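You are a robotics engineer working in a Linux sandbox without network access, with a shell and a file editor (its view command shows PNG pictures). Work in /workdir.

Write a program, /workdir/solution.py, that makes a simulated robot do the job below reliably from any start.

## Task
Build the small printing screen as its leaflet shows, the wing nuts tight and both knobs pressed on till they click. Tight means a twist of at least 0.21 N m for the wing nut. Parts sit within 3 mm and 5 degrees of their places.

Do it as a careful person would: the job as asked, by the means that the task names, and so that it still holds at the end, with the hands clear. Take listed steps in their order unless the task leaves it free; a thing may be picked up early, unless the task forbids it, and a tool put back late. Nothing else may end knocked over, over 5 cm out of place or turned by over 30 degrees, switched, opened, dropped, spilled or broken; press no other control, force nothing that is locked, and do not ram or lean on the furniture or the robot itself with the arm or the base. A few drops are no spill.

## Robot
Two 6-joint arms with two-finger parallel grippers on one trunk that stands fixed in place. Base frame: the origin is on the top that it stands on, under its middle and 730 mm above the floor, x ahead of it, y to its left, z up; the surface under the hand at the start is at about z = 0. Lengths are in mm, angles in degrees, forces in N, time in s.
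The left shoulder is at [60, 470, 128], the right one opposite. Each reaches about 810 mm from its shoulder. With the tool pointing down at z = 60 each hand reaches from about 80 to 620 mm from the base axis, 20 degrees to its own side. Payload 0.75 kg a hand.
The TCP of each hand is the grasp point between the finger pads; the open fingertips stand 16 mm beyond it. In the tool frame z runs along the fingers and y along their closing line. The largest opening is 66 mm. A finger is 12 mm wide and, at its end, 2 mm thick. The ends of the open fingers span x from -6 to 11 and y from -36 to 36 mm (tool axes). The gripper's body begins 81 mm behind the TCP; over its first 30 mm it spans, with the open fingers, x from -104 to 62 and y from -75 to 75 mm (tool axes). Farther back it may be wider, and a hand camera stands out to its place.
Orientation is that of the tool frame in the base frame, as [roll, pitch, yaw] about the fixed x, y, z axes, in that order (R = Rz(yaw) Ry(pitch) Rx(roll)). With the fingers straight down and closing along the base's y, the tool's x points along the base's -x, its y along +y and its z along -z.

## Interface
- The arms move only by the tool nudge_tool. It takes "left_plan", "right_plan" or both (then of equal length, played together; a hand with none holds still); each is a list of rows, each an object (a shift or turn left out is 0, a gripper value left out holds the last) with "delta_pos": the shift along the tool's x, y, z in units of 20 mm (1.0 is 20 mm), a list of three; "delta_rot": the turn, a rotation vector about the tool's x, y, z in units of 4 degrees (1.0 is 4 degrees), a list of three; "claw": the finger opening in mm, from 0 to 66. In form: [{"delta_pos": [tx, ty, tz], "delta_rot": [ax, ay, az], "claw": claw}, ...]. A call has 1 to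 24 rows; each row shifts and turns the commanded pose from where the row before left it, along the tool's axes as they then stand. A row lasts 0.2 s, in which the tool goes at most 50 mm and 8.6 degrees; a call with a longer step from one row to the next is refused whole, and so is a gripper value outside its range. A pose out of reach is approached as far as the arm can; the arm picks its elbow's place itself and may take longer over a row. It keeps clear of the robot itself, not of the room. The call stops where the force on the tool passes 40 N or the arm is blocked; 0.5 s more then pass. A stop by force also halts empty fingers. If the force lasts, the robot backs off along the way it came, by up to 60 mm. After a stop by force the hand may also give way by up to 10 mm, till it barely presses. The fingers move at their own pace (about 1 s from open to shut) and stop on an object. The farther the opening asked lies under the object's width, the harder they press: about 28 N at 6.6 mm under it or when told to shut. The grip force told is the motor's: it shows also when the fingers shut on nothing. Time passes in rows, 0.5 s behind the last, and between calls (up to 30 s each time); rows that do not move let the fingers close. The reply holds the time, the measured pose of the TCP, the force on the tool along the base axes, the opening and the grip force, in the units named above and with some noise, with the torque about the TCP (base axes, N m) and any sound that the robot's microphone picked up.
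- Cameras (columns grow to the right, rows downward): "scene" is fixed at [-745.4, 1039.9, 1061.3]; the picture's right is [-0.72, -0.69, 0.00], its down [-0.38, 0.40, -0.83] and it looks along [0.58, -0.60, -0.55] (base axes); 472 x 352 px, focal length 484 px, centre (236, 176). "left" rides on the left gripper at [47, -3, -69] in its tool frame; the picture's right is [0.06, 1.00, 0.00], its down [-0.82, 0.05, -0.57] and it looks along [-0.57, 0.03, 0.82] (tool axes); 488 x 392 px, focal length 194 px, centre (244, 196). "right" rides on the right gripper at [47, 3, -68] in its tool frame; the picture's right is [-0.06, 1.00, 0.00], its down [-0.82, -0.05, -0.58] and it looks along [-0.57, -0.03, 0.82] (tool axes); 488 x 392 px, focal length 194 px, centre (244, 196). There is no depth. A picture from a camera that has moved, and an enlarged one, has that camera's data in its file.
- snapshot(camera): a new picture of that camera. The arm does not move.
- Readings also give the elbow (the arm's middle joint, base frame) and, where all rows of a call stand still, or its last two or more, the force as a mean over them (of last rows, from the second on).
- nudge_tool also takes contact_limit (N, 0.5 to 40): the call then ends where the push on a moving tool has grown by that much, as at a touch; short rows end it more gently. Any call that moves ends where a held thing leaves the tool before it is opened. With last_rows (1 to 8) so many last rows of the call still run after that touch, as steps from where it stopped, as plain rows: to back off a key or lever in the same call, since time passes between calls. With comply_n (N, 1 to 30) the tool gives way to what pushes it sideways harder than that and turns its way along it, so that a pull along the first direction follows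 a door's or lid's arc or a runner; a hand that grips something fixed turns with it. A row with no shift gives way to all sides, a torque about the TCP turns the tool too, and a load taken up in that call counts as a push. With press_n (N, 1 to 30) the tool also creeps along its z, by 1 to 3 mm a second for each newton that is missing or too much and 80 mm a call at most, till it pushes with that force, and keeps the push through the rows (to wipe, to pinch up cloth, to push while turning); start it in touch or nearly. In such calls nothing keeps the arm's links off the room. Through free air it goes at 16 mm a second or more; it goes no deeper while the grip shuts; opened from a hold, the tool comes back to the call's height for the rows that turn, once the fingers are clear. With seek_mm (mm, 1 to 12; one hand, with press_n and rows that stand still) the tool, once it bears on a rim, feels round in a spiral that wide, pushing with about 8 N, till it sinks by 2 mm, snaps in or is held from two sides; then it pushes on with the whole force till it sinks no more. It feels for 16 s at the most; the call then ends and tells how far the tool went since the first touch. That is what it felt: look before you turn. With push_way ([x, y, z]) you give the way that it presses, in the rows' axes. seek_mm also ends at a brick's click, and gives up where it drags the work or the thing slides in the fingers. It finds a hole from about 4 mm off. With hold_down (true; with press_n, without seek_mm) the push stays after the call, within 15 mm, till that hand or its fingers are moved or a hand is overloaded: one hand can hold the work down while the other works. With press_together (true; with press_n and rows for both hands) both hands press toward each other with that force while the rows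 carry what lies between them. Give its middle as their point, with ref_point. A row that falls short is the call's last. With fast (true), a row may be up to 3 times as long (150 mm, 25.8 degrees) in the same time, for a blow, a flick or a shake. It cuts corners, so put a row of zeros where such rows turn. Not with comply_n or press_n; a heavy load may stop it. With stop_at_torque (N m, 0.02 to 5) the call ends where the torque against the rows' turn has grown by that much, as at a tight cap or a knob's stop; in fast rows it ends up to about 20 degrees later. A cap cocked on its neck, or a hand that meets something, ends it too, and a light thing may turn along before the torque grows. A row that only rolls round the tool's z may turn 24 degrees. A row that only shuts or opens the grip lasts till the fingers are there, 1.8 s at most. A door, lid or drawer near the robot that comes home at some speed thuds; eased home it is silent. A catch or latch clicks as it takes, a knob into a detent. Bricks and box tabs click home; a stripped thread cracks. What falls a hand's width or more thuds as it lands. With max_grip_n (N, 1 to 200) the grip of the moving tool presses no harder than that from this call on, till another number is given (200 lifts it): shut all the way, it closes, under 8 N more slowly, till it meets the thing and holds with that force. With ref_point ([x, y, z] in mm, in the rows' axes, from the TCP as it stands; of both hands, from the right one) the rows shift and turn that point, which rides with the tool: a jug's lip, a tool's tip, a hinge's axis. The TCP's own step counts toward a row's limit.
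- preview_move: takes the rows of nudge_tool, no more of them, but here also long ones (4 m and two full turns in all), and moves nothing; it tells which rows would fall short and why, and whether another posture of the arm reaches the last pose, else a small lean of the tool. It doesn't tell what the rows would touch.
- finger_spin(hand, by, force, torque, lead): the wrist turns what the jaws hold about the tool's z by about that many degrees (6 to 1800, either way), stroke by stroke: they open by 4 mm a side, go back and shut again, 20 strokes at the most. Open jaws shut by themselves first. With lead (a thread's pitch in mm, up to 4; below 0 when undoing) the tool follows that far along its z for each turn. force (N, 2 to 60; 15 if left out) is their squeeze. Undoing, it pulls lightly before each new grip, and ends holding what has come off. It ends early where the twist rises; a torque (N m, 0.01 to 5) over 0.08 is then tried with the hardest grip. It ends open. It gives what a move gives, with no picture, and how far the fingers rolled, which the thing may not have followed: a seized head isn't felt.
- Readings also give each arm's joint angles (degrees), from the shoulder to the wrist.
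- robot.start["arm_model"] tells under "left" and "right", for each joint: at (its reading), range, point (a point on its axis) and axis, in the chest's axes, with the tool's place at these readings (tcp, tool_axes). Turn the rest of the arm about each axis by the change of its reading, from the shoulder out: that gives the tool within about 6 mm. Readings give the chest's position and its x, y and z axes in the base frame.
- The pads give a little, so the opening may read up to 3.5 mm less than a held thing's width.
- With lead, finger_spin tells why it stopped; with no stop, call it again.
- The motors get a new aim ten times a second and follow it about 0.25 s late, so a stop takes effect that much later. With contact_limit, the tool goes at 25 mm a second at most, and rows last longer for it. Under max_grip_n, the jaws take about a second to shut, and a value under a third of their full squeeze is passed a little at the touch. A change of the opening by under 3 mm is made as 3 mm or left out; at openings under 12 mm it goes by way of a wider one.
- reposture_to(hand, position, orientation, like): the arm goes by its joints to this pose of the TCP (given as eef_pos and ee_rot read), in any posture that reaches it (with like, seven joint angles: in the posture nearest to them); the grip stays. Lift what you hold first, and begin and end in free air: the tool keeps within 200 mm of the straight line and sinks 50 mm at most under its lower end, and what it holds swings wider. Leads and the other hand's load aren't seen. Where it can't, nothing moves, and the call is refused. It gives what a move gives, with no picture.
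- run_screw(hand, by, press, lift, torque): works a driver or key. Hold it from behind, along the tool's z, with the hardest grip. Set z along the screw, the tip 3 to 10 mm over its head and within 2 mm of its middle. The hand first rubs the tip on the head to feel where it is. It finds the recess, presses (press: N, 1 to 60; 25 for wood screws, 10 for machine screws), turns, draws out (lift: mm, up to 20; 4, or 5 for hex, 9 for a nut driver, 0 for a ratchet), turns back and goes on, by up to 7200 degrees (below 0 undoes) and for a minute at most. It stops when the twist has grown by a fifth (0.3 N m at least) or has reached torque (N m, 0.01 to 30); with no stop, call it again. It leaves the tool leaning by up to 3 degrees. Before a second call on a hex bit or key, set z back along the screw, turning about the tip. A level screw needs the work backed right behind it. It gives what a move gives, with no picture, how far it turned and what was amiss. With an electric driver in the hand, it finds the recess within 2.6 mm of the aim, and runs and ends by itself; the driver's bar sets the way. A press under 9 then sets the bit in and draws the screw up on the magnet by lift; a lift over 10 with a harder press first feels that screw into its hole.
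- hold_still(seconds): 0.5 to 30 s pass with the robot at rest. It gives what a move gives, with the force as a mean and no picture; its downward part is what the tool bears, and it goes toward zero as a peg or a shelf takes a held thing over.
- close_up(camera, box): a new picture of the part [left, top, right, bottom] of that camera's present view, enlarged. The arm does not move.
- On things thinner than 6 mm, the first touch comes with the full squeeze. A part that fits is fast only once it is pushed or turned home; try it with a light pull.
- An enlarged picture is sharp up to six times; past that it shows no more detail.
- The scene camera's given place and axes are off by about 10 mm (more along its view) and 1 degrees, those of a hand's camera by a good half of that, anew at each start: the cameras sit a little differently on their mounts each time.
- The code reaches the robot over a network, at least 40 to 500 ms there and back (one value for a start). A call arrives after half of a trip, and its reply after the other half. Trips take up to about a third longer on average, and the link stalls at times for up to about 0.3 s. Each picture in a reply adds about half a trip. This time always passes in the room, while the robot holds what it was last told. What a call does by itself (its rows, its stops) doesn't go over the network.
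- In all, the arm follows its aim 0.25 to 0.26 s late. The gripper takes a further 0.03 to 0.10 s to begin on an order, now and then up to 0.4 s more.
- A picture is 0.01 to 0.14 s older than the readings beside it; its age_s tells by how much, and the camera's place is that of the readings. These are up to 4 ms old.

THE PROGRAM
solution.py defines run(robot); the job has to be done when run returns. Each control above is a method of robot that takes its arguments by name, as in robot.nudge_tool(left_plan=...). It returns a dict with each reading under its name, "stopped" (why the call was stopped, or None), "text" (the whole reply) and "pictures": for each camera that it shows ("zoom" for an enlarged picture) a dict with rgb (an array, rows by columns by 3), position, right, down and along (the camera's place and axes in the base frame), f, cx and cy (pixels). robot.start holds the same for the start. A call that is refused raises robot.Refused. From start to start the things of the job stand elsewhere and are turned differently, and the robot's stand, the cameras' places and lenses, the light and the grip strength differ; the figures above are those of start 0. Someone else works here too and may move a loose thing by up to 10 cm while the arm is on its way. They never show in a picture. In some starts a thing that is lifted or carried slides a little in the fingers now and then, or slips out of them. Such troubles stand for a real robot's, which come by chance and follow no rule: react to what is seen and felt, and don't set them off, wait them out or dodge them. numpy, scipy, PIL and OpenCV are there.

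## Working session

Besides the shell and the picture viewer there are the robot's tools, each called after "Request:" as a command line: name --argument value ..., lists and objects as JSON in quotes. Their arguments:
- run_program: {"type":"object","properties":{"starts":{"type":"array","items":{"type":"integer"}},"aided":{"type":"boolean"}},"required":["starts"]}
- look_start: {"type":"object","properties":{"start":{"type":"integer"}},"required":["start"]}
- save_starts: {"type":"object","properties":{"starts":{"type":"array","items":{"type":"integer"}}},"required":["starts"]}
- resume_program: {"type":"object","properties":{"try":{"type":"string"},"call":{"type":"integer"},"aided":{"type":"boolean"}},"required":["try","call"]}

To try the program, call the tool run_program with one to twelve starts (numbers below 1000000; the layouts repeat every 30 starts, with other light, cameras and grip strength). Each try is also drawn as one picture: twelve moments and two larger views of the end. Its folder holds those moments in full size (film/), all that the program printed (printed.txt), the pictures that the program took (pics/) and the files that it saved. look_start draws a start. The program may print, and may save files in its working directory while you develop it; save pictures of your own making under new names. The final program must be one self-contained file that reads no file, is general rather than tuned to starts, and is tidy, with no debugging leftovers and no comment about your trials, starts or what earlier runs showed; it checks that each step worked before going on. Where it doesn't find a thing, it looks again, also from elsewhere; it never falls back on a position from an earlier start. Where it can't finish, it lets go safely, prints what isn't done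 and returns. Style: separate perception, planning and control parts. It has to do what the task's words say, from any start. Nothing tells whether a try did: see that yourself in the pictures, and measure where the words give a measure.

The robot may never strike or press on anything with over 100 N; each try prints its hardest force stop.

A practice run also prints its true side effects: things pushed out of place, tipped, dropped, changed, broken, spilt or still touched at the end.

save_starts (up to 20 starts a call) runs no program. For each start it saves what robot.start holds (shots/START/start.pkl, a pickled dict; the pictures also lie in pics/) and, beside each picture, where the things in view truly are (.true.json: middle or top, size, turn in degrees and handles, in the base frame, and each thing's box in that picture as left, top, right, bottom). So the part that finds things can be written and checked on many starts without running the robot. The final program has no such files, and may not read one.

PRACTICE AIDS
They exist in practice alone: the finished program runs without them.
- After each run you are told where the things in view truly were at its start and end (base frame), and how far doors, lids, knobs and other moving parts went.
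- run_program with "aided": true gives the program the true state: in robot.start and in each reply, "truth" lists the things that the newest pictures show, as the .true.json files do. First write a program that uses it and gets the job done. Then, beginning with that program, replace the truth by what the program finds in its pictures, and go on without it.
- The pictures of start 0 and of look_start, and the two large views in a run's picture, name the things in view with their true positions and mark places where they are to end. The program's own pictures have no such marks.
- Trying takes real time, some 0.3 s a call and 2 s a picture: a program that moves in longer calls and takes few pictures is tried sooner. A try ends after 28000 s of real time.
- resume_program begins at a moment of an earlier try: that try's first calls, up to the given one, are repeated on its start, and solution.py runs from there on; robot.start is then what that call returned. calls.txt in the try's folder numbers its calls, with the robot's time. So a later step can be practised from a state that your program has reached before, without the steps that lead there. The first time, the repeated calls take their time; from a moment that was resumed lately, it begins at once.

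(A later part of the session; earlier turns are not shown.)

```bash
cd /workdir; cat src/e_map.py src/e_stock.py src/f_paths.py
```

```text
# ======================================================================================
# Perception: the table seen from above
# ======================================================================================

CELL = 2.0
GRID = np.stack(np.meshgrid(np.arange(-40, 760, CELL), np.arange(-820, 760, CELL), indexing="ij"), -1)


def cells_of(X):
    """Row and column of the map's cells under these points."""
    cells = np.round((np.asarray(X)[..., :2] - GRID[0, 0]) / CELL).astype(int)
    return tuple(np.moveaxis(np.clip(cells, 0, np.array(GRID.shape[:2]) - 1), -1, 0))


def cells_under(T, half_x, half_y):
    mask = np.zeros(GRID.shape[:2], np.uint8)
    corners = (apply(T, flat(rectangle(half_x, half_y), 0))[:, :2] - GRID[0, 0]) / CELL
    return cv2.fillConvexPoly(mask, np.round(corners[:, ::-1]).astype(np.int32), 1) > 0


def distances(mask):
    """How far (mm) each cell is from the mask."""
    return CELL * np.minimum(cv2.distanceTransform((~mask).astype(np.uint8), cv2.DIST_L2, 5), 1e3)


def grown(mask, margin):
    return distances(mask) <= margin


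def opened(mask, width):
    """The parts of a mask that are at least this wide."""
    return grown(distances(~mask) > width / 2, width / 2)


def filled(mask):
    outlines, _ = cv2.findContours(mask.astype(np.uint8), cv2.RETR_EXTERNAL, cv2.CHAIN_APPROX_NONE)
    return cv2.drawContours(np.zeros(mask.shape, np.uint8), outlines, -1, 1, -1) > 0


def tints(picture):
    """Redness, blueness and brightness (all as logarithms) of each pixel; NaN where a finger is."""
    light = np.log(cv2.GaussianBlur(picture.rgb.astype(np.float32), (0, 0), 0.7) + 4)
    tint = np.dstack([light[..., 0] - light[..., 1], light[..., 2] - light[..., 1], light[..., 1]])
    coarse = np.ones(picture.size[::-1] // 4)
    rays = np.c_[(4 * pixels_of(coarse) - picture.centre) / picture.f, np.ones(coarse.size)]
    hidden = picture.hidden(apply(picture.camera, 150 * rays)).reshape(coarse.shape).astype(np.uint8)
    tint[cv2.resize(cv2.dilate(hidden, np.ones((3, 3))), tuple(picture.size)) > 0] = np.nan
    return tint


def table_tint(pictures):
    """The table's redness and blueness: the commonest in these pictures."""
    values = np.concatenate([tints(picture)[::3, ::3, :2].reshape(-1, 2) for picture in pictures])
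    middle = np.nanmedian(values, axis=0)
    for _ in range(4):
        middle = values[np.linalg.norm(values - middle, axis=1) < 0.06].mean(0)
    return middle


def is_wood(red, blue):
    return (red - blue > 0.2) & (red > 0.09) & (red + blue > -0.2)


class TableMap:
    """Tints, less the table's own, of the plane at height z as most of the pictures show it."""

    def __init__(self, pictures, z=7.0):
        X = np.dstack([GRID, np.full(GRID.shape[:2], z)])
        layers = []
        for picture in pictures:
            tint = tints(picture)
            tint[..., :2] -= picture.table_tint
            bare = np.linalg.norm(tint[..., :2], axis=2) < 0.07
            tint[..., 2] -= np.median(tint[..., 2][bare]) if bare.any() else np.nanmedian(tint[..., 2])
            uv = picture.project(X).astype(np.float32) - 0.5
            layer = cv2.remap(tint, uv[..., 0], uv[..., 1], cv2.INTER_LINEAR, borderValue=(np.nan,) * 3)
            layer[unit(picture.camera[:3, 3] - X)[..., 2] < 0.5] = np.nan
            layers.append(layer)
        layers = np.array(layers)
        wooden = is_wood(layers[..., 0], layers[..., 1]).sum(0)
        layers.sort(axis=0)
        count = np.isfinite(layers).sum(0, keepdims=True)
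        middle = sum(np.take_along_axis(layers, np.maximum(k, 0), 0)[0] for k in ((count - 1) // 2, count // 2)) / 2
        self.seen = count[0, ..., 0] > 0
        self.red, self.blue, self.light = np.moveaxis(np.nan_to_num(middle), 2, 0)
        self.wood = is_wood(self.red, self.blue)
        self.solid_wood = wooden > 0.82 * count[0, ..., 0]
        self.bare = self.seen & (np.hypot(self.red, self.blue) < 0.1)

    def board(self, known):
        """The cells of the washers' rest: wood outside the known cells that is much wider than a bar."""
        wood = filled(self.wood & ~known)
        return grown(opened(wood, 84), 24) & wood

    def strips(self, known):
        """Pose and length of each straight wooden strip outside the known cells."""
        found, wood = [], self.solid_wood & ~known
        for _ in range(8):
            labels, stats = cv2.connectedComponentsWithStats(opened(wood, 12).astype(np.uint8))[1:3]
            if len(stats) < 2 or stats[1:, -1].max() * CELL ** 2 < 1800:
                break
            X = GRID[labels == 1 + stats[1:, -1].argmax()]
            angles = np.radians(np.arange(0, 180, 1.5))
            across = X @ [-np.sin(angles), np.cos(angles)]
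            lines = [(np.convolve(np.bincount(((a - a.min()) / CELL).astype(int)), np.hanning(19), "same"), a)
                     for a in across.T]
            k = int(np.argmax([votes.max() for votes, _ in lines]))
            votes, a = lines[k]
            T = flat_pose(*X[np.abs(a - a.min() - CELL * (votes.argmax() + 0.5)) < 16].mean(0), np.degrees(angles[k]))
            steps = np.arange(-270, 271, CELL)
            axis = sum((self.wood & ~known)[cells_of(apply(T, np.c_[steps, 0 * steps + y, steps]))] for y in (-6, 0, 6))
            ends = np.r_[steps[0], steps[np.convolve(axis, np.ones(3), "same") < 3], steps[-1]]
            low, high = ends[ends <= 0].max(), ends[ends >= 0].min()
            found.append((T @ shift(x=(low + high) / 2), high - low - 2 * CELL))
            wood = wood & ~cells_under(found[-1][0], (high - low) / 2 + 6, 21)
        return found

    def spots(self, known):
        """Place and brightness of the grey or black spots outside the known cells, the clearest first."""
        def above_surroundings(values, scale):
            coded = np.clip(128 + values * scale, 0, 255).astype(np.uint8)
            return values - (cv2.medianBlur(coded, 35) - 128.0) / scale
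        light = above_surroundings(self.light, 80)
        grey = np.minimum(above_surroundings(self.blue, 400), self.blue + 0.12 * cv2.blur(self.wood * 1.0, (25, 25)))
        mark = np.clip(grey / 0.08 - 0.25, 0, 1) * (self.red > -0.1)
        mark = np.minimum(mark + np.clip(-light / 0.2 - 1.7, 0, 1) * ~grown(self.wood, 10), 1) * (self.seen & ~known)
        strength = cv2.GaussianBlur(mark, (0, 0), 4) - cv2.GaussianBlur(mark, (0, 0), 12)
        peaks = (strength == cv2.dilate(strength, np.ones((13, 13)))) & (strength > 0.25)
        shade = cv2.GaussianBlur(mark * light, (0, 0), 4) / (cv2.GaussianBlur(mark, (0, 0), 4) + 1e-6)
        return [(GRID[peaks][k], shade[peaks][k]) for k in np.argsort(-strength[peaks])]
# ======================================================================================
# Perception: telling the parts apart and taking stock
# ======================================================================================


def best_fit(pictures, model, starts, spread, search, blockers=()):
    """Tries all starts roughly and goes on with the few best."""
    def merit(fit):
        return fit.quality * min(1.0, fit.count / 60)
    rough = [(fit_model(pictures, model, T, spread, search[:-2], T, blockers), T) for T in starts]
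    rough = sorted(rough, key=lambda tried: -merit(tried[0]))[:3]
    return max((fit_model(pictures, model, fit.pose, spread, search[-3:], T, blockers) for fit, T in rough), key=merit)


def bar_from_strip(pictures, T, length):
    """The bar that a wooden strip on the map is, or None."""
    pictures = sorted(pictures, key=lambda p: norm(p.camera[:3, 3] - T[:3, 3]) + 1e3 * ~p.shows(T[None, :3, 3], 20)[0])[:3]
    fits = []
    for kind in BARS:
        spare = kind.size[0] - length
        if -45 < spare < 110:
            play = max(abs(spare) / 2, 8)
            starts = [T @ shift(x=way * play) @ stance for way in (-1, 0, 1) for stance in kind.stances]
            fit = best_fit(pictures, kind.model, starts, (0.5, 0.5, 4, 8, 8, 1), (7, 5, 3, 2, 1.5))
            upside_down = 0.04 * (tilt_of(fit.pose) > 20)
            fits.append((fit.quality - upside_down - 0.002 * abs(spare), kind, fit.pose))
    quality, kind, T = max(fits, key=lambda fit: fit[0], default=(0, None, None))
    return Part(kind, T) if quality > 0.33 else None


def small_part_at(picture, p, floor, likely, blockers=()):
    """The small part that an enlarged picture shows near p, or None; the likely kind is tried first."""
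    fits = []
    for kind in sorted(SMALL_PARTS, key=lambda kind: kind is not likely):
        if fits and fits[0][0].quality > 0.7:
            break
        starts = []
        for stance in kind.stances:
            round_about = kind is not NUT and abs(stance[2, 2]) > 0.5
            period = 1 if round_about else 180 if abs(stance[2, 2]) > 0.5 else 360
            starts += [flat_pose(p[0], p[1], yaw, floor) @ stance for yaw in range(0, period, 30)]
        fits.append((best_fit([picture], kind.model, starts, (3, 3, 30, 10, 10, 2), (7, 5, 3, 1.5, 0.8, 0.4), blockers), kind))
    note('fits', *[f'{kind.name} {fit.quality:.2f}' for fit, kind in fits])
    fit, kind = max(fits, key=lambda found: found[0].quality + 0.05 * (found[1] is likely))
    return Part(kind, fit.pose) if fit.quality > 0.55 else None


def fit_in_fingers(pictures, kind, held):
    """Where a part sits between the fingers, given where it was last; all poses are in the tool's frame."""
    search, prior = (5, 3, 2, 1.2, 0.7, 0.4), squared(kind, held)
    spread = (1 if kind in BARS else 2, 6, 2 if kind in BARS else 3, 4, 1, 4)
    fit = fit_model(pictures, kind.model, held, spread, search, prior)
    if fit.quality < 0.62:
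        slides = [shift(x, 0, z) @ prior for x, z in ((7, 0), (-7, 0), (0, 6), (0, -5))]
        slides += [pose(rot_y(turn)) @ prior for turn in ((-8, 8) if kind in BARS else (-25, 25))]
        again = best_fit(pictures, kind.model, slides, (3, 12, 4, 6, 1, 5), search)
        fit = again if again.quality > fit.quality + 0.08 else fit
    if kind in BARS:
        back = (held[:3, 3] - fit.pose[:3, 3]) @ fit.pose[:3, 0]
        fits = {x: fit_model(pictures, kind.model, squared(kind, fit.pose) @ shift(x=back + x), spread, (1.5, 1, 0.6, 0.4))
                for x in range(-15, 16, 3)}
        fit = fits[max(fits, key=lambda x: fits[x].quality - 0.001 * abs(x))]
    return fit


def cells_of_part(part, margin):
    foot, half_x, half_y, _ = part.blocks()[0]
    return cells_under(foot, half_x + margin, half_y + margin)


def large_patches(mask, area):
    labels, stats = cv2.connectedComponentsWithStats(mask.astype(np.uint8))[1:3]
    return mask & (stats[labels, -1] * CELL ** 2 > area)


def rough_part(scene, p, shade):
    """A small part as far as the map tells: dark ones are knobs, those on the rest are washers."""
    floor = scene.floor_under(p)
    kind = KNOB if shade < -0.42 else WASHER if floor == RAIL_TOP else NUT
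    return Part(kind, shift(p[0], p[1], floor), seen=False)


def find_panel_again(scene, pictures):
    """Follows the panel where it has been moved."""
    model = scene.assembly()[0]
    fits = [find_panel(picture, scene.panel, model) for picture in sorted(pictures, key=lambda p: -int(stencil_mask(p).sum()))[:3]]
    best = max((fit for fit in fits if fit), key=lambda fit: fit.quality, default=None)
    note('panel again', [fit and round(fit.quality, 2) for fit in fits], best and pose_error(best.pose, scene.panel))
    scene.move_panel(levelled(best.pose if best else scene.panel, 0))


def survey_table(scene, room, pictures):
    """Fills in the scene and the room's limits from pictures of the whole table."""
    find_panel_again(scene, pictures)
    table = TableMap(pictures)
    panel = cells_under(scene.panel, 136, 106)
    board = table.board(grown(panel, 8))
    if board.any():
        middle, (a, b), angle = cv2.minAreaRect(GRID[board].astype(np.float32))
        scene.rest = flat_pose(*middle, angle + 90 * (b > a))
    bulky = opened(table.seen & ~table.bare & ~table.wood & ~panel & ~board, 44)
    frame = [cells_of_part(bar, 10) for bar in scene.mounted() if bar.kind in BARS]
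    strips = table.strips(np.any([grown(bulky, 6), grown(board, 4)] + frame, axis=0))
    bars = [bar_from_strip(pictures, T, length) for T, length in strips]
    scene.parts = scene.mounted() + [bar for bar in bars if bar]
    known = panel | grown(board, 4)
    for bar in scene.parts:
        known |= cells_of_part(bar, 12)
    fixed = bulky | large_patches(grown(opened(table.seen & ~table.bare & ~known, 8), 3), 2600)
    room.take_limits(fixed)
    scene.elbow_room = distances(fixed | board | ~table.seen)
    scene.parts += [rough_part(scene, p, shade) for p, shade in table.spots(known & ~board | grown(fixed, 8))
                    if room.on_table(p)]
# ======================================================================================
# Planning: reach and ways
# ======================================================================================

TIP = np.array([(0.0, 0.0, FINGERTIP)])


def eased(count):
    """Shares of a way, one for each row, with shorter steps at both ends."""
    steps = np.r_[0.5, np.ones(count - 1), 0.35, 0.15] if count > 1 else np.array([0.6, 0.3, 0.1])
    return np.cumsum(steps) / steps.sum()


def swing_path(side, q0, q1, step=40.0):
    """Joint angles on a way by the joints, raised where the fingertips would dip under both ends."""
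    probe = [forward(side, q) for q in np.linspace(q0, q1, 9)]
    moves = np.abs([pose_error(b, a) for a, b in zip(probe, probe[1:])])
    count = 8 * max(np.linalg.norm(moves[:, :3], axis=1).max() / step, np.linalg.norm(moves[:, 3:], axis=1).max() / 7.3)
    path = []
    for t in eased(int(count) + 1):
        q = q0 + t * (q1 - q0)
        T = forward(side, q)
        dip = probe[0][2, 3] + t * (probe[-1][2, 3] - probe[0][2, 3]) - T[2, 3]
        q[1] -= np.degrees(max(dip, 0) / max(radius_of(side, T[:3, 3]), 150))
        path.append(q)
    return path


class Room:
    """What hands and arms must keep off: the table, the robot's trunk, the leaflet and the side wall."""

    HAND = np.array([(x, y, z) for x in (-104, 62) for y in (-75, 75) for z in (-81, -112)]
                    + [(95, y, z) for y in (-25, 25) for z in (-80, -125)], float)

    def __init__(self):
        self.wall = -575.0
        self.leaflet = (-220.0, 280.0, 550.0)
        self.clutter = np.zeros(GRID.shape[:2], bool)
        self.joint_offsets = {side: np.zeros(6) for side in SHOULDER}

    def take_limits(self, fixed):
        """Reads the places of the wall, the leaflet and other people's things from the map of fixed things."""
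        x, y = GRID[:, 0, 0], GRID[0, :, 1]
        self.clutter = grown(fixed & (y > 300), 10)
        walled = (fixed[(x > 250) & (x < 550)].mean(0) > 0.5) & (y < -500)
        self.wall = y[walled].max() + 4 if walled.any() else y[0]
        labels = cv2.connectedComponents(opened(fixed, 20).astype(np.uint8))[1]
        ahead = labels[x > 560][:, np.abs(y) < 300]
        if ahead.any():
            X = GRID[labels == np.bincount(ahead[ahead > 0]).argmax()]
            foot = X[X[:, 0] < X[:, 0].min() + 70]
            self.leaflet = (foot[:, 1].min(), foot[:, 1].max(), X[:, 0].min())

    def on_table(self, p):
        """Whether a point lies on the part of the table that the arms work on."""
        return p[0] > 40 and self.wall + 8 < p[1] < 560 and min(radius_of(side, p) for side in SHOULDER) < 690

    def over_clutter(self, X):
        return bool(self.clutter[cells_of(X[X[:, 2] < 165])].any())

    def clearance(self, side, q, load=TIP):
        """How far the arm and its load (points in the tool's frame) stay from all that."""
        T, points, _ = chain(side, q)
        hand, load = apply(T, self.HAND), apply(T, load)
        shoulder_back = SHOULDER[side] + rot_z(q[0]) @ rot_y(q[1]) @ (-25, 0, 320)

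        def from_trunk(X):
            return np.hypot(X[:, 0] + 94, np.maximum(np.abs(X[:, 1]) - 183, 0)).min() - 94
        X = np.vstack([hand, load, points[3] + (40, 0, 0)])
        right, left, front = self.leaflet
        leaflet = np.max([X[:, 1] - left - 10, right - 10 - X[:, 1], front + 0.5 * X[:, 2] - X[:, 0], X[:, 2] - 290], axis=0)
        return min(hand[:, 2].min() - 4, leaflet.min(),
                   from_trunk(np.linspace(points[2], points[3], 12)) - 126,
                   from_trunk(apply(T, [(-60, 0, -173), (18, 0, -119)])) - 90,
                   hand[:, 1].min() - self.wall - 8, points[3, 1] - self.wall - 60,
                   shoulder_back[1] - self.wall - 15, load[:, 1].min() - self.wall, from_trunk(load),
                   np.linalg.norm(load[:, :2] - SHOULDER[side][:2], axis=1).min() - 85)

    def posture(self, side, tool, margin=7.0):
        """The joint angles for a pose that the arm can take freely, else None."""
        q = solve_joints(side, tool)
        free = q is not None and within_limits(q - self.joint_offsets[side], margin) and self.clearance(side, q) > margin
        return q if free else None

    def reachable(self, side, tool, margin=7.0):
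        return self.posture(side, tool, margin) is not None

    def route(self, side, q0, q1, load, step):
        """Joint angles on the clearest of a few ways, straight by the joints or by a folded posture; else None."""
        folded = solve_joints(side, from_shoulder(side, 35, 340, 200))
        first, second = (np.r_[folded[:5], q[5]] for q in (q0, q1))
        offsets, ways = self.joint_offsets[side], []
        needed = min(0, *(self.clearance(side, q + offsets, load) for q in (q0, q1))) - 5
        for stops in ([q0, q1], [q0, first, second, q1]):
            path = [q for a, b in zip(stops, stops[1:]) for q in swing_path(side, a, b, step)]
            if min(self.clearance(side, q + offsets, load) for q in path) > needed:
                ways.append((sum(self.over_clutter(apply(forward(side, q + offsets), load)) for q in path), path))
                if ways[-1][0] == 0:
                    break
        return min(ways, key=lambda way: way[0])[1] if ways else None


def from_shoulder(side, azimuth, radius, z, turn=0.0, lean=0.0):
    """A tool pose by its bearing (toward the other arm) and distance from the shoulder."""
    azimuth *= -1 if side == "left" else 1
    p = SHOULDER[side] * (1, 1, 0) + rot_z(azimuth) @ (radius, 0, z)
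    return tool_pose(p, azimuth + turn, lean)


def bearing(side, p):
    return heading(np.asarray(p)[:2] - SHOULDER[side][:2])


def radius_of(side, p):
    return norm(np.asarray(p)[:2] - SHOULDER[side][:2])


def panel_views(room, side, centre, count=9):
    """Tool poses that show the panel from postures as unlike as may be."""
    options = []
    for turn, lean, bank, distance in itertools.product(range(-150, 151, 50), (-35, -15, 0, 20), (-22, 0, 22), (150, 230)):
        outward = bearing(side, centre)
        R = rot_z(outward) @ rot_y(lean) @ rot_x(bank) @ tool_pose((0, 0, 0), turn)[:3, :3]
        T = pose(R, centre - R @ (47 - 0.13 * (distance + 69), 0, distance))
        if T[2, 3] > 115 and room.reachable(side, T, 12) and apply(T, Room.HAND)[:, 2].min() > 150:
            options.append((solve_joints(side, T), T, distance))
    if not options:
        return []
    scale = np.array([10, 20, 25, 30, 25, 90])
    chosen = [min(options, key=lambda o: abs(o[0][5]) + abs(o[0][3]) + abs(o[0][4] - 65) - o[2])]
    while len(chosen) < min(count, len(options)):
        chosen.append(max(options, key=lambda o: min(norm((o[0] - c[0]) / scale) for c in chosen)))
    tour = [chosen.pop(0)]
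    while chosen:
        tour.append(chosen.pop(int(np.argmin([np.abs(c[0] - tour[-1][0]).sum() for c in chosen]))))
    return [T for _, T, _ in tour]
```

```bash
cd /workdir; cat src/g_grips.py src/g_plan.py
```

```text
# ======================================================================================
# Planning: how to take a part
# ======================================================================================

CARRY_HEIGHT = 62.0
LEANS = (0, 12, -12, 22, -22, 32, -32, 40)
PAD_OUTLINE = np.array([(-15.6, 0, -24.7), (-1.2, 0, 15.3), (8.6, 0, 15.6), (16.2, 0, -24.4)])
HAND_SKIN = np.array([(x, y, z) for x in np.linspace(-104, 62, 8) for y in np.linspace(-75, 75, 7) for z in (-81, -112)]
                     + [(x, y, z) for x, z in ((65, -70), (88, -78)) for y in (-22, 0, 22)], float)


@functools.lru_cache(maxsize=64)
def finger_skin(opening):
    """Points on the fingers' inner and outer edges, the tips' first."""
    points = []
    for back in (0, 6, 12, 18, 26, 36, 50):
        for x in (-1.2 - 0.36 * back, PAD_MIDDLE, 8.6 + 0.19 * back):
            points += [(x, way * (opening / 2 + y), FINGERTIP - back) for way in (1, -1) for y in (0, 1.6 + 0.47 * back)]
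    return np.array(points)


def fingertips(opening):
    return finger_skin(opening)[:12]


def pinch(point, yaw, lean, low):
    """The tool's pose with its lowest corner at height `low` and the point midway across the pads."""
    outline = apply(tool_pose((0, 0, 0), 0, lean), PAD_OUTLINE)
    k = outline[:, 2].argmin()
    height = outline[k, 2] + max(point[2] - low, 2.0)
    across = [np.interp(height, edge[:, 2], edge[:, 0]) for edge in (outline[k:], outline[k::-1])]
    return tool_pose((point[0], point[1], low) - rot_z(yaw) @ (np.mean(across), 0, outline[k, 2]), yaw, lean)


def turned_about(point, R):
    return pose(R, point - R @ point)


class Grip:
    """A way to take a part: the part's pose in the tool's frame, its width there, and the opening before.

    A grip that is `only_to_shift` is not good enough for mounting; with `touch` the tips go down to the floor.
    """

    def __init__(self, held, width, cost, only_to_shift=False, touch=False):
        self.held, self.width, self.opening, self.cost = held, width, width + 12, cost
        self.only_to_shift, self.touch = only_to_shift, touch

    def tool_for(self, T):
        return T @ inverse(self.held)


def squared(kind, held):
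    """A part's pose in the tool's frame once the pads have centred it and, if it has flats, squared it up."""
    middle = apply(held, kind.middle)
    if kind in BARS:
        face = max((held[:3, 1], held[:3, 2]), key=lambda axis: abs(axis[1]))
        held = turned_about(middle, rot_of(np.degrees(np.cross(face * np.sign(face[1]), (0, 1, 0))))) @ held
    return shift(y=-middle[1]) @ held


def bar_grips(T, floor):
    width, grips = 28 if abs(T[2, 2]) > 0.7 else 20, []
    for flip, offset in itertools.product((0, 180), (0, 20, -20, 40, -40, 60, -60)):
        point = apply(T, (offset, 0, 10))
        low = max(point[2] - 6.5, floor + 3.5)
        for lean in LEANS:
            tool = pinch(point, yaw_of(T) + flip, lean, low)
            grips.append(Grip(inverse(tool) @ T, width, 0.4 * abs(lean) + 0.008 * offset ** 2, abs(offset) > 40))
        for bank in (-24, -14, 14, 24):
            tool = turned_about(point, rot_of(bank * T[:3, 0])) @ pinch(point, yaw_of(T) + flip, 0, low)
            tool = shift(z=low - 2 - apply(tool, fingertips(width + 15))[:, 2].min()) @ tool
            grips.append(Grip(inverse(tool) @ T, width + 3, 40 + abs(bank) + 0.008 * offset ** 2, True))
    return grips


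def nut_grips(T, floor):
    """By the tips of its wings; upright, also with the nut on the wrist's axis, so that it can be turned."""
    tips, upright, grips = apply(T, WING_TIPS), tilt_of(T) < 20, []
    point = np.r_[tips.mean(0)[:2], tips[:, 2].min()]
    low = max(point[2] - (9.5 if upright else 6), floor - 0.5)
    for flip, lean in itertools.product((90, -90), LEANS):
        spins = upright and lean == 0
        tool = pinch(point, yaw_of(T) + flip, lean, low) @ shift(x=2.5 * spins)
        grips.append(Grip(inverse(tool) @ T, 33, 0.3 * abs(lean), not spins, low < floor))
    return grips


def round_grips(T, point, low, width, yaws, touch=False):
    return [Grip(inverse(pinch(point, yaw, lean, low)) @ T, width, 0.4 * abs(lean), touch=touch)
            for yaw, lean in itertools.product(yaws, LEANS)]


def grips_of(part, floor, rest=None):
    """All the ways to take a part as it rests now; a washer on a rail is taken across the rail."""
    kind, T, all_round = part.kind, part.pose, range(0, 360, 30)
    if kind in BARS:
        return bar_grips(T, floor)
    if kind is NUT:
        return nut_grips(T, floor)
    if kind is KNOB:
        head = apply(T, (0, 0, 23))
        yaws = all_round if abs(T[2, 2]) > 0.8 else heading(T[:3, 2]) + np.array([0, 180])
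        return round_grips(T, head, max(head[2] - 9, floor + 2), 28, yaws)
    if floor == RAIL_TOP and T[2, 3] > RAIL_TOP - 4:
        return round_grips(T, part.middle, T[2, 3] - 2.5, 22, yaw_of(rest) + np.array([0, 180]))
    return round_grips(T, part.middle, T[2, 3] - 0.5, 22, all_round, True)


def strain(room, side, tool, rise=CARRY_HEIGHT):
    """How awkward it is to come down to a pose from `rise` above it; infinite where that can't be done."""
    q = room.posture(side, tool, 3)
    if q is None or not room.reachable(side, shift(z=rise) @ tool, 3):
        return np.inf
    return 0.2 * max(60 - q[2], 0) + 0.03 * abs(q[5]) + 0.03 * abs(q[3]) + 0.3 * max(30 - q[4], 0)


def crowding(room, tool, opening, blocks):
    """A cost for fingers or hand that come near other things; infinite where they would touch."""
    hand = apply(tool, HAND_SKIN)
    gap = min(gap_to_blocks(apply(tool, finger_skin(opening)), blocks), gap_to_blocks(hand[hand[:, 2] < 70], blocks) - 3)
    return np.inf if gap < 1 else 2.0 * max(7 - gap, 0) + 25 * room.over_clutter(hand)


def viewing_pose(room, side, p, height):
    """The cost and the tool's pose for the easiest look down on a point with the hand's camera."""
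    options = []
    for turn, lean in itertools.product((0, 45, -45, 90, -90, 135, -135, 180), (0, 15, -15, 30, 42)):
        tool = tool_pose(p, bearing(side, p) + turn, lean)
        tool = tool @ shift(-12, 0, (height - p[2]) / tool[2, 2])
        options.append((strain(room, side, tool, 15) + 0.3 * abs(lean) + 0.02 * abs(turn), tool))
    return min(options, key=lambda option: option[0])
# ======================================================================================
# Planning: which arm brings which part where
# ======================================================================================

SPOTS = np.array(list(itertools.product(range(170, 540, 20), range(-470, 480, 20))), float)
STATIONS = list(itertools.product(range(290, 380, 10), range(-80, 81, 20), range(0, 360, 10)))
UP = np.array([0.0, 0.0, 1.0])


def other(side):
    return "left" if side == "right" else "right"


def turns_of(kind):
    """The turns about the upright axis that leave a part as good as it was."""
    return [pose(rot_z(yaw)) for yaw in range(0, 360, 180 if kind in BARS else 30)]


def with_up(up):
    """An orientation in which this direction of a part points upward."""
    axis = np.cross(up, UP)
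    return rot_of(np.degrees(np.arccos(np.clip(up[2], -1, 1))) * (unit(axis) if norm(axis) > 1e-6 else np.eye(3)[0]))


def settled_poses(part, turn_over):
    """(cost, pose when let go, pose at rest) for setting a part down as it lay, or a quarter turn nearer upright."""
    kind, now = part.kind, part.pose[2, :3]
    if part.upright or not turn_over:
        T = kind.resting(with_up(UP if part.upright else now))
        return [(0.0, T, T)]
    poses = []
    for target in [UP] if now[2] > -0.7 else [np.array([0.0, way, 0.0]) for way in (1, -1)]:
        toward = unit(np.cross(target, now))
        for tilt in np.linspace(0, kind.topple if target is UP else 35, 4):
            poses.append((0.7 * tilt, kind.resting(with_up(rot_of(tilt * toward) @ target)), kind.resting(with_up(target))))
    return poses


class Transfer:
    """One arm takes a part with a grip and lets it go at a goal: a seat, or a spot where it comes to rest."""

    def __init__(self, side, part, grip, cost, goal, seat=None, at_rest=None):
        self.side, self.part, self.grip, self.cost = side, part, grip, cost
        self.goal, self.seat, self.at_rest = goal, seat, at_rest


def cheapest(options):
    return min((option for option in options if option), key=lambda option: option.cost, default=None)


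class Planner:
    def __init__(self, scene, room):
        self.scene, self.room = scene, room
        self.failed_poses, self.spin_cache = [], {}

    def effort(self, side, tool, opening, blocks):
        """The cost of bringing the open fingers to a pose."""
        cost = strain(self.room, side, tool)
        return cost if cost == np.inf else cost + crowding(self.room, tool, opening, blocks)

    def usable_grips(self, side, part, ignoring=None):
        """The grips that this arm can take, with their costs, the cheapest first."""
        scene, usable = self.scene, []
        blocks = scene.blocks([part, ignoring])
        floor = min(scene.floor_under(part.middle, [part, ignoring]), part.kind.model.lowest(part.pose) + 4)
        blocks = [block for block in blocks if block[3] > floor + 1]
        for grip in grips_of(part, floor, scene.rest):
            tool = grip.tool_for(part.pose)
            failures = sum(norm(pose_error(tool, failed)) < 9 for failed in self.failed_poses)
            usable.append((grip.cost + 15 * failures + self.effort(side, tool, grip.opening, blocks), grip))
        return sorted((pair for pair in usable if pair[0] < np.inf), key=lambda pair: pair[0])

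    def can_spin(self, side, p):
        """Whether this arm can turn its upright hand all round over a point."""
        key = (side, round(p[0] / 4), round(p[1] / 4))
        if key not in self.spin_cache:
            self.spin_cache[key] = all(
                self.room.reachable(side, tool_pose((4 * key[1], 4 * key[2], z), bearing(side, p) + turn), 4)
                for z in (43, 90) for turn in (0, -75, 75, -150, 150))
        return self.spin_cache[key]

    def seat_effort(self, side, kind, grip, goal, blocks):
        tool = grip.tool_for(goal)
        if grip.only_to_shift or kind is NUT and not self.can_spin(side, goal[:3, 3]):
            return np.inf
        q = solve_joints(side, tool)
        room_to_turn = 0.2 * abs(q[5] + 125) if kind is NUT and q is not None else 0
        return self.effort(side, shift(z=4) @ tool, grip.opening, blocks) + room_to_turn

    def to_seat(self, side, part, grips):
        """The cheapest way for this arm to bring a part straight to an open seat, or None."""
        scene, kind, best = self.scene, part.kind, None
        blocks = [block for block in scene.blocks([part]) if block[3] > kind.seats[0][2, 3] + 1]
        for (grip_cost, grip), seat, turn in itertools.product(grips, scene.open_seats(kind), turns_of(kind)):
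            if best and grip_cost >= best.cost:
                break
            goal = scene.seat_pose(kind, seat) @ turn
            cost = grip_cost + self.seat_effort(side, kind, grip, goal, blocks)
            if cost < (best.cost if best else np.inf):
                best = Transfer(side, part, grip, cost, goal, seat)
        return best

    def mounting_grips(self, side, kind, panel, seats):
        """The grips of an upright part with which this arm can reach one of these seats, the cheapest first."""
        grips, known = [], {}
        for grip in grips_of(Part(kind, np.eye(4)), 0.0):
            key = round(grip.held[0, 2], 2)
            if kind not in (WASHER, KNOB) or key not in known:
                known[key] = min((self.seat_effort(side, kind, grip, panel @ kind.seats[seat] @ turn, [])
                                  for seat in seats for turn in turns_of(kind)), default=np.inf)
            grips.append((grip.cost + known[key], grip))
        return sorted((pair for pair in grips if pair[0] < np.inf), key=lambda pair: pair[0])

    def free_places(self, part, spots, reserved):
        """For each spot with room for the part: its place on the floor there, and the yaws that fit."""
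        scene = self.scene
        taken = np.zeros(GRID.shape[:2], bool) if reserved is None else reserved.copy()
        for foot, half_x, half_y, _ in scene.blocks([part]):
            taken |= cells_under(foot, half_x, half_y)
        space = np.minimum(scene.elbow_room, distances(taken))
        on_panel = cells_under(*panel_block(scene.panel)[:3])
        inside, outside = distances(~on_panel), distances(on_panel)
        half = part.kind.size[0] / 2 - 12 if part.kind in BARS else 0.0
        for spot in spots:
            floor = PANEL_TOP * on_panel[cells_of(spot)]
            yaws = []
            for yaw in range(0, 360, 15 if part.kind in BARS else 30):
                axis = spot + np.linspace(-half, half, 13)[:, None] * rot_z(yaw)[:2, 0]
                level = inside[cells_of(axis[4:9])].min() > 20 if floor else outside[cells_of(axis)].min() > 24
                if level and space[cells_of(axis)].min() > (24 if part.kind in BARS else 36):
                    yaws.append(yaw)
            if yaws:
                yield spot, floor, yaws

    def to_spot(self, side, part, grips, spots, turn_over=False, onward=None, reserved=None, enough=6):
        """The cheapest way to set a part down at one of the first few spots that will do, or None.

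        `onward` tells the cost of going on from a pose at rest.
        """
        blocks, poses = self.scene.blocks([part]), settled_poses(part, turn_over)
        grips, best = distinct(grips, part), None
        for spot, floor, yaws in itertools.islice(self.free_places(part, spots, reserved), 80 if grips else 0):
            before = best
            for yaw, (pose_cost, let_go, at_rest) in itertools.product(yaws, poses):
                place = flat_pose(*spot, yaw, floor)
                for grip_cost, grip in grips:
                    limit = (best.cost if best else np.inf) - pose_cost - grip_cost
                    if limit <= 0:
                        break
                    cost = self.effort(side, grip.tool_for(place @ let_go), grip.opening, blocks)
                    if cost < limit:
                        cost += onward(place @ at_rest) if onward else 0
                        if cost < limit:
                            best = Transfer(side, part, grip, pose_cost + grip_cost + cost, place @ let_go, None, place @ at_rest)
                        break
            enough -= bool(before or best)
            if enough <= 0:
                break
        return best

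    def handy_spots(self, side, part, near=0.15):
        """Spots well within this arm's reach, the easiest and nearest first."""
        sweet = from_shoulder(side, 32, 370, 0)[:2, 3]
        cost = np.linalg.norm(SPOTS - sweet, axis=1) + near * np.linalg.norm(SPOTS - part.middle[:2], axis=1)
        return SPOTS[np.argsort(cost)]

    def shared_spots(self, giver):
        """Spots that both arms may reach, the easiest first; the one who takes over needs the straighter hand."""
        radii = [np.linalg.norm(SPOTS - SHOULDER[side][:2], axis=1) for side in (giver, other(giver))]
        cost = np.maximum(radii[0] - 20, radii[1]) + 2 * np.maximum(250 - SPOTS[:, 0], 0)
        return SPOTS[np.argsort(cost)][np.sort(cost) < 680]

    def onward_to_seat(self, side, part):
        """A function that tells what it costs this arm to mount a part like this one from a pose."""
        scene, kind = self.scene, part.kind
        grips, blocks = self.mounting_grips(side, kind, scene.panel, scene.open_seats(kind)), scene.blocks([part])

        def onward(T):
            costs = (cost + self.effort(side, grip.tool_for(T), grip.opening, blocks) for cost, grip in grips)
            return min(itertools.islice((cost for cost in costs if cost < np.inf), 4), default=np.inf)
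        return onward if grips else None

    def turning_over(self, side, part, grips):
        """The way to stand a part up, else to lay it where it can be stood up."""
        def onward(T):
            laid = Part(part.kind, T)
            self.scene.parts.remove(part)
            way = self.to_spot(side, laid, self.usable_grips(side, laid), [laid.middle[:2]], True)
            self.scene.parts.append(part)
            return 60 + way.cost if way else np.inf
        spots = self.handy_spots(side, part)
        return (self.to_spot(side, part, grips, spots, True)
                or self.to_spot(side, part, grips, spots, False, onward, enough=1))

    def next_transfer(self, kind):
        """The next move that brings a loose part of this kind nearer to an open seat, or None."""
        options = [(side, part, self.usable_grips(side, part))
                   for part in self.scene.loose(kind) if part.seen_closely for side in SHOULDER]
        options = sorted((option for option in options if option[2]), key=lambda option: option[2][0][0])
        upright = [option for option in options if option[1].upright]
        best = cheapest(self.to_seat(*option) for option in upright)
        for same_arm, (side, part, grips) in itertools.product((True, False), upright):
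            onward = None if best else self.onward_to_seat(side if same_arm else other(side), part)
            if onward:
                spots = self.handy_spots(side, part) if same_arm else self.shared_spots(side)
                best = self.to_spot(side, part, grips, spots, False, onward)
        for side, part, grips in options:
            if not best and not part.upright:
                best = self.turning_over(side, part, grips)
        for side, part, grips in upright:
            if not best and (grips[0][0] > 25 or grips[0][1].only_to_shift):
                best = self.to_spot(side, part, grips, self.handy_spots(side, part))
        return best

    def clearing(self, part, reserved):
        """The way to put a part down outside the reserved cells, or None."""
        ways = []
        for side in SHOULDER:
            grips, spots = self.usable_grips(side, part), self.handy_spots(side, part)
            ways.append(self.to_spot(side, part, grips, spots, True, reserved=reserved)
                        or self.to_spot(side, part, grips, spots, reserved=reserved))
        return cheapest(ways)

    def in_the_way(self, kind, seat):
        """The loose parts that lie on a seat."""
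        blocks = Part(kind, self.scene.seat_pose(kind, seat)).blocks()[:1]
        return [part for part in self.scene.loose() if gap_to_blocks(part.outline(), blocks) < -1]

    def steadying_pose(self, side, panel, stud_place, blocks=()):
        """Where this arm's shut fingers can press on the frame, well clear of a hand that turns on that stud."""
        points = [(x, y) for x in (-75, -25, 25, 75) for y in (86, -86)] + [(x, y) for x in (116, -116) for y in (43, -43)]
        options = []
        for p, turn, lean in itertools.product(apply(panel, flat(points, FRAME_TOP)), (0, 35, -35), (12, 28)):
            tool = pinch(p, bearing(side, p) + turn, lean, FRAME_TOP)
            body = apply(tool, np.vstack([Room.HAND, (0, 0, -HAND)]))
            apart = np.linalg.norm(body[:, :2] - stud_place[:2], axis=1).min()
            own_side = (body[-1, 1] - stud_place[1]) * np.sign(SHOULDER[side][1])
            if apart > 155 and own_side > 130 and norm(p[:2] - stud_place[:2]) > 150:
                cost = self.effort(side, shift(z=8) @ tool, 0, blocks) + 0.2 * max(230 - apart, 0) + 0.2 * lean
                options.append((cost, tool))
        cost, tool = min(options, key=lambda option: option[0], default=(np.inf, None))
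        return tool if cost < np.inf else None

    def pressing_pose(self, knob):
        """The arm and the pose that can best press a knob down with the shut fingertips."""
        top, options = apply(knob.pose, (0, 0, KNOB.size[2])), []
        for side, turn, lean in itertools.product(SHOULDER, (0, 45, -45), (0, 12, -12, 25)):
            tool = pinch(top, bearing(side, top) + turn, lean, top[2])
            options.append((strain(self.room, side, tool) + abs(lean), side, tool))
        return min(options, key=lambda option: option[0])[1:]

    def turning_arm(self, panel, seat, spare=0.0):
        """The arm that can turn a nut on this seat while the other one holds the frame, or None."""
        p = (panel @ NUT.seats[seat])[:3, 3]
        for side in sorted(SHOULDER, key=lambda side: radius_of(side, p)):
            if all(self.can_spin(side, p[:2] + spare * step) for step in rectangle(0.7, 0.7)):
                if spare or self.steadying_pose(other(side), panel, p) is not None:
                    return side
        return None

    def workable(self, panel, kinds):
        """Whether all that is left to do for these kinds can be done with the panel at this pose."""
        scene = self.scene
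        if NUT in kinds and not all(self.turning_arm(panel, seat) for seat in scene.unfinished_seats(NUT)):
            return False
        return all(any(self.mounting_grips(side, kind, panel, [seat]) for side in SHOULDER)
                   for kind in kinds if kind is not NUT for seat in scene.unfinished_seats(kind))

    def panel_shift(self):
        """The way to pull the panel by a bar to a workable place: the pull, the parts in the way, the cells swept."""
        scene, options = self.scene, []
        outlines = [(part, part.outline()) for part in scene.loose()]
        edge = flat([(x, y) for x in np.linspace(-130, 130, 9) for y in np.linspace(-100, 100, 7)], 0)
        for x, y, yaw in STATIONS:
            goal = flat_pose(x, y, yaw)
            turn = abs(wrap(yaw - yaw_of(scene.panel)))
            if turn <= 90 and all(self.turning_arm(goal, seat, 14) for seat in scene.unfinished_seats(NUT)):
                way = [blend(scene.panel, goal, t) for t in np.linspace(0.1, 1, 10)]
                if min(scene.elbow_room[cells_of(apply(T, edge))].min() for T in way[2:]) > 6:
                    blocks = [panel_block(T) for T in way]
                    hit = [part for part, outline in outlines if gap_to_blocks(outline, blocks) < 5]
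                    cost = 60 * len(hit) + 0.2 * norm(goal[:2, 3] - scene.panel[:2, 3]) + 0.3 * turn + 0.2 * abs(y)
                    options.append((cost, way, hit))
        handles = [(cost, side, bar, grip) for side in SHOULDER for bar in scene.mounted() if bar.kind in BARS
                   for cost, grip in self.usable_grips(side, bar) if not grip.only_to_shift]
        handles.sort(key=lambda handle: handle[0])
        for _, way, hit in sorted(options, key=lambda option: option[0])[:40]:
            moves = [T @ inverse(scene.panel) for T in way]
            pulls = (Transfer(side, bar, grip, cost, way[-1]) for cost, side, bar, grip in handles
                     if all(strain(self.room, side, move @ grip.tool_for(bar.pose)) < np.inf for move in moves[::-3]))
            pull = next(pulls, None)
            if pull and self.workable(way[-1], LEAFLET_ORDER):
                swept = np.any([cells_under(T, 130, 100) for T in [scene.panel] + way], axis=0)
                return pull, hit, swept
        return None


def distinct(grips, part):
    """The best few grips; of those that differ only by the turn about a round part, the cheapest."""
    if part.kind in (WASHER, KNOB) and part.upright:
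        grips = list({round(grip.held[0, 2], 1): (cost, grip) for cost, grip in grips[::-1]}.values())
    return sorted(grips, key=lambda pair: pair[0])[:24]
```

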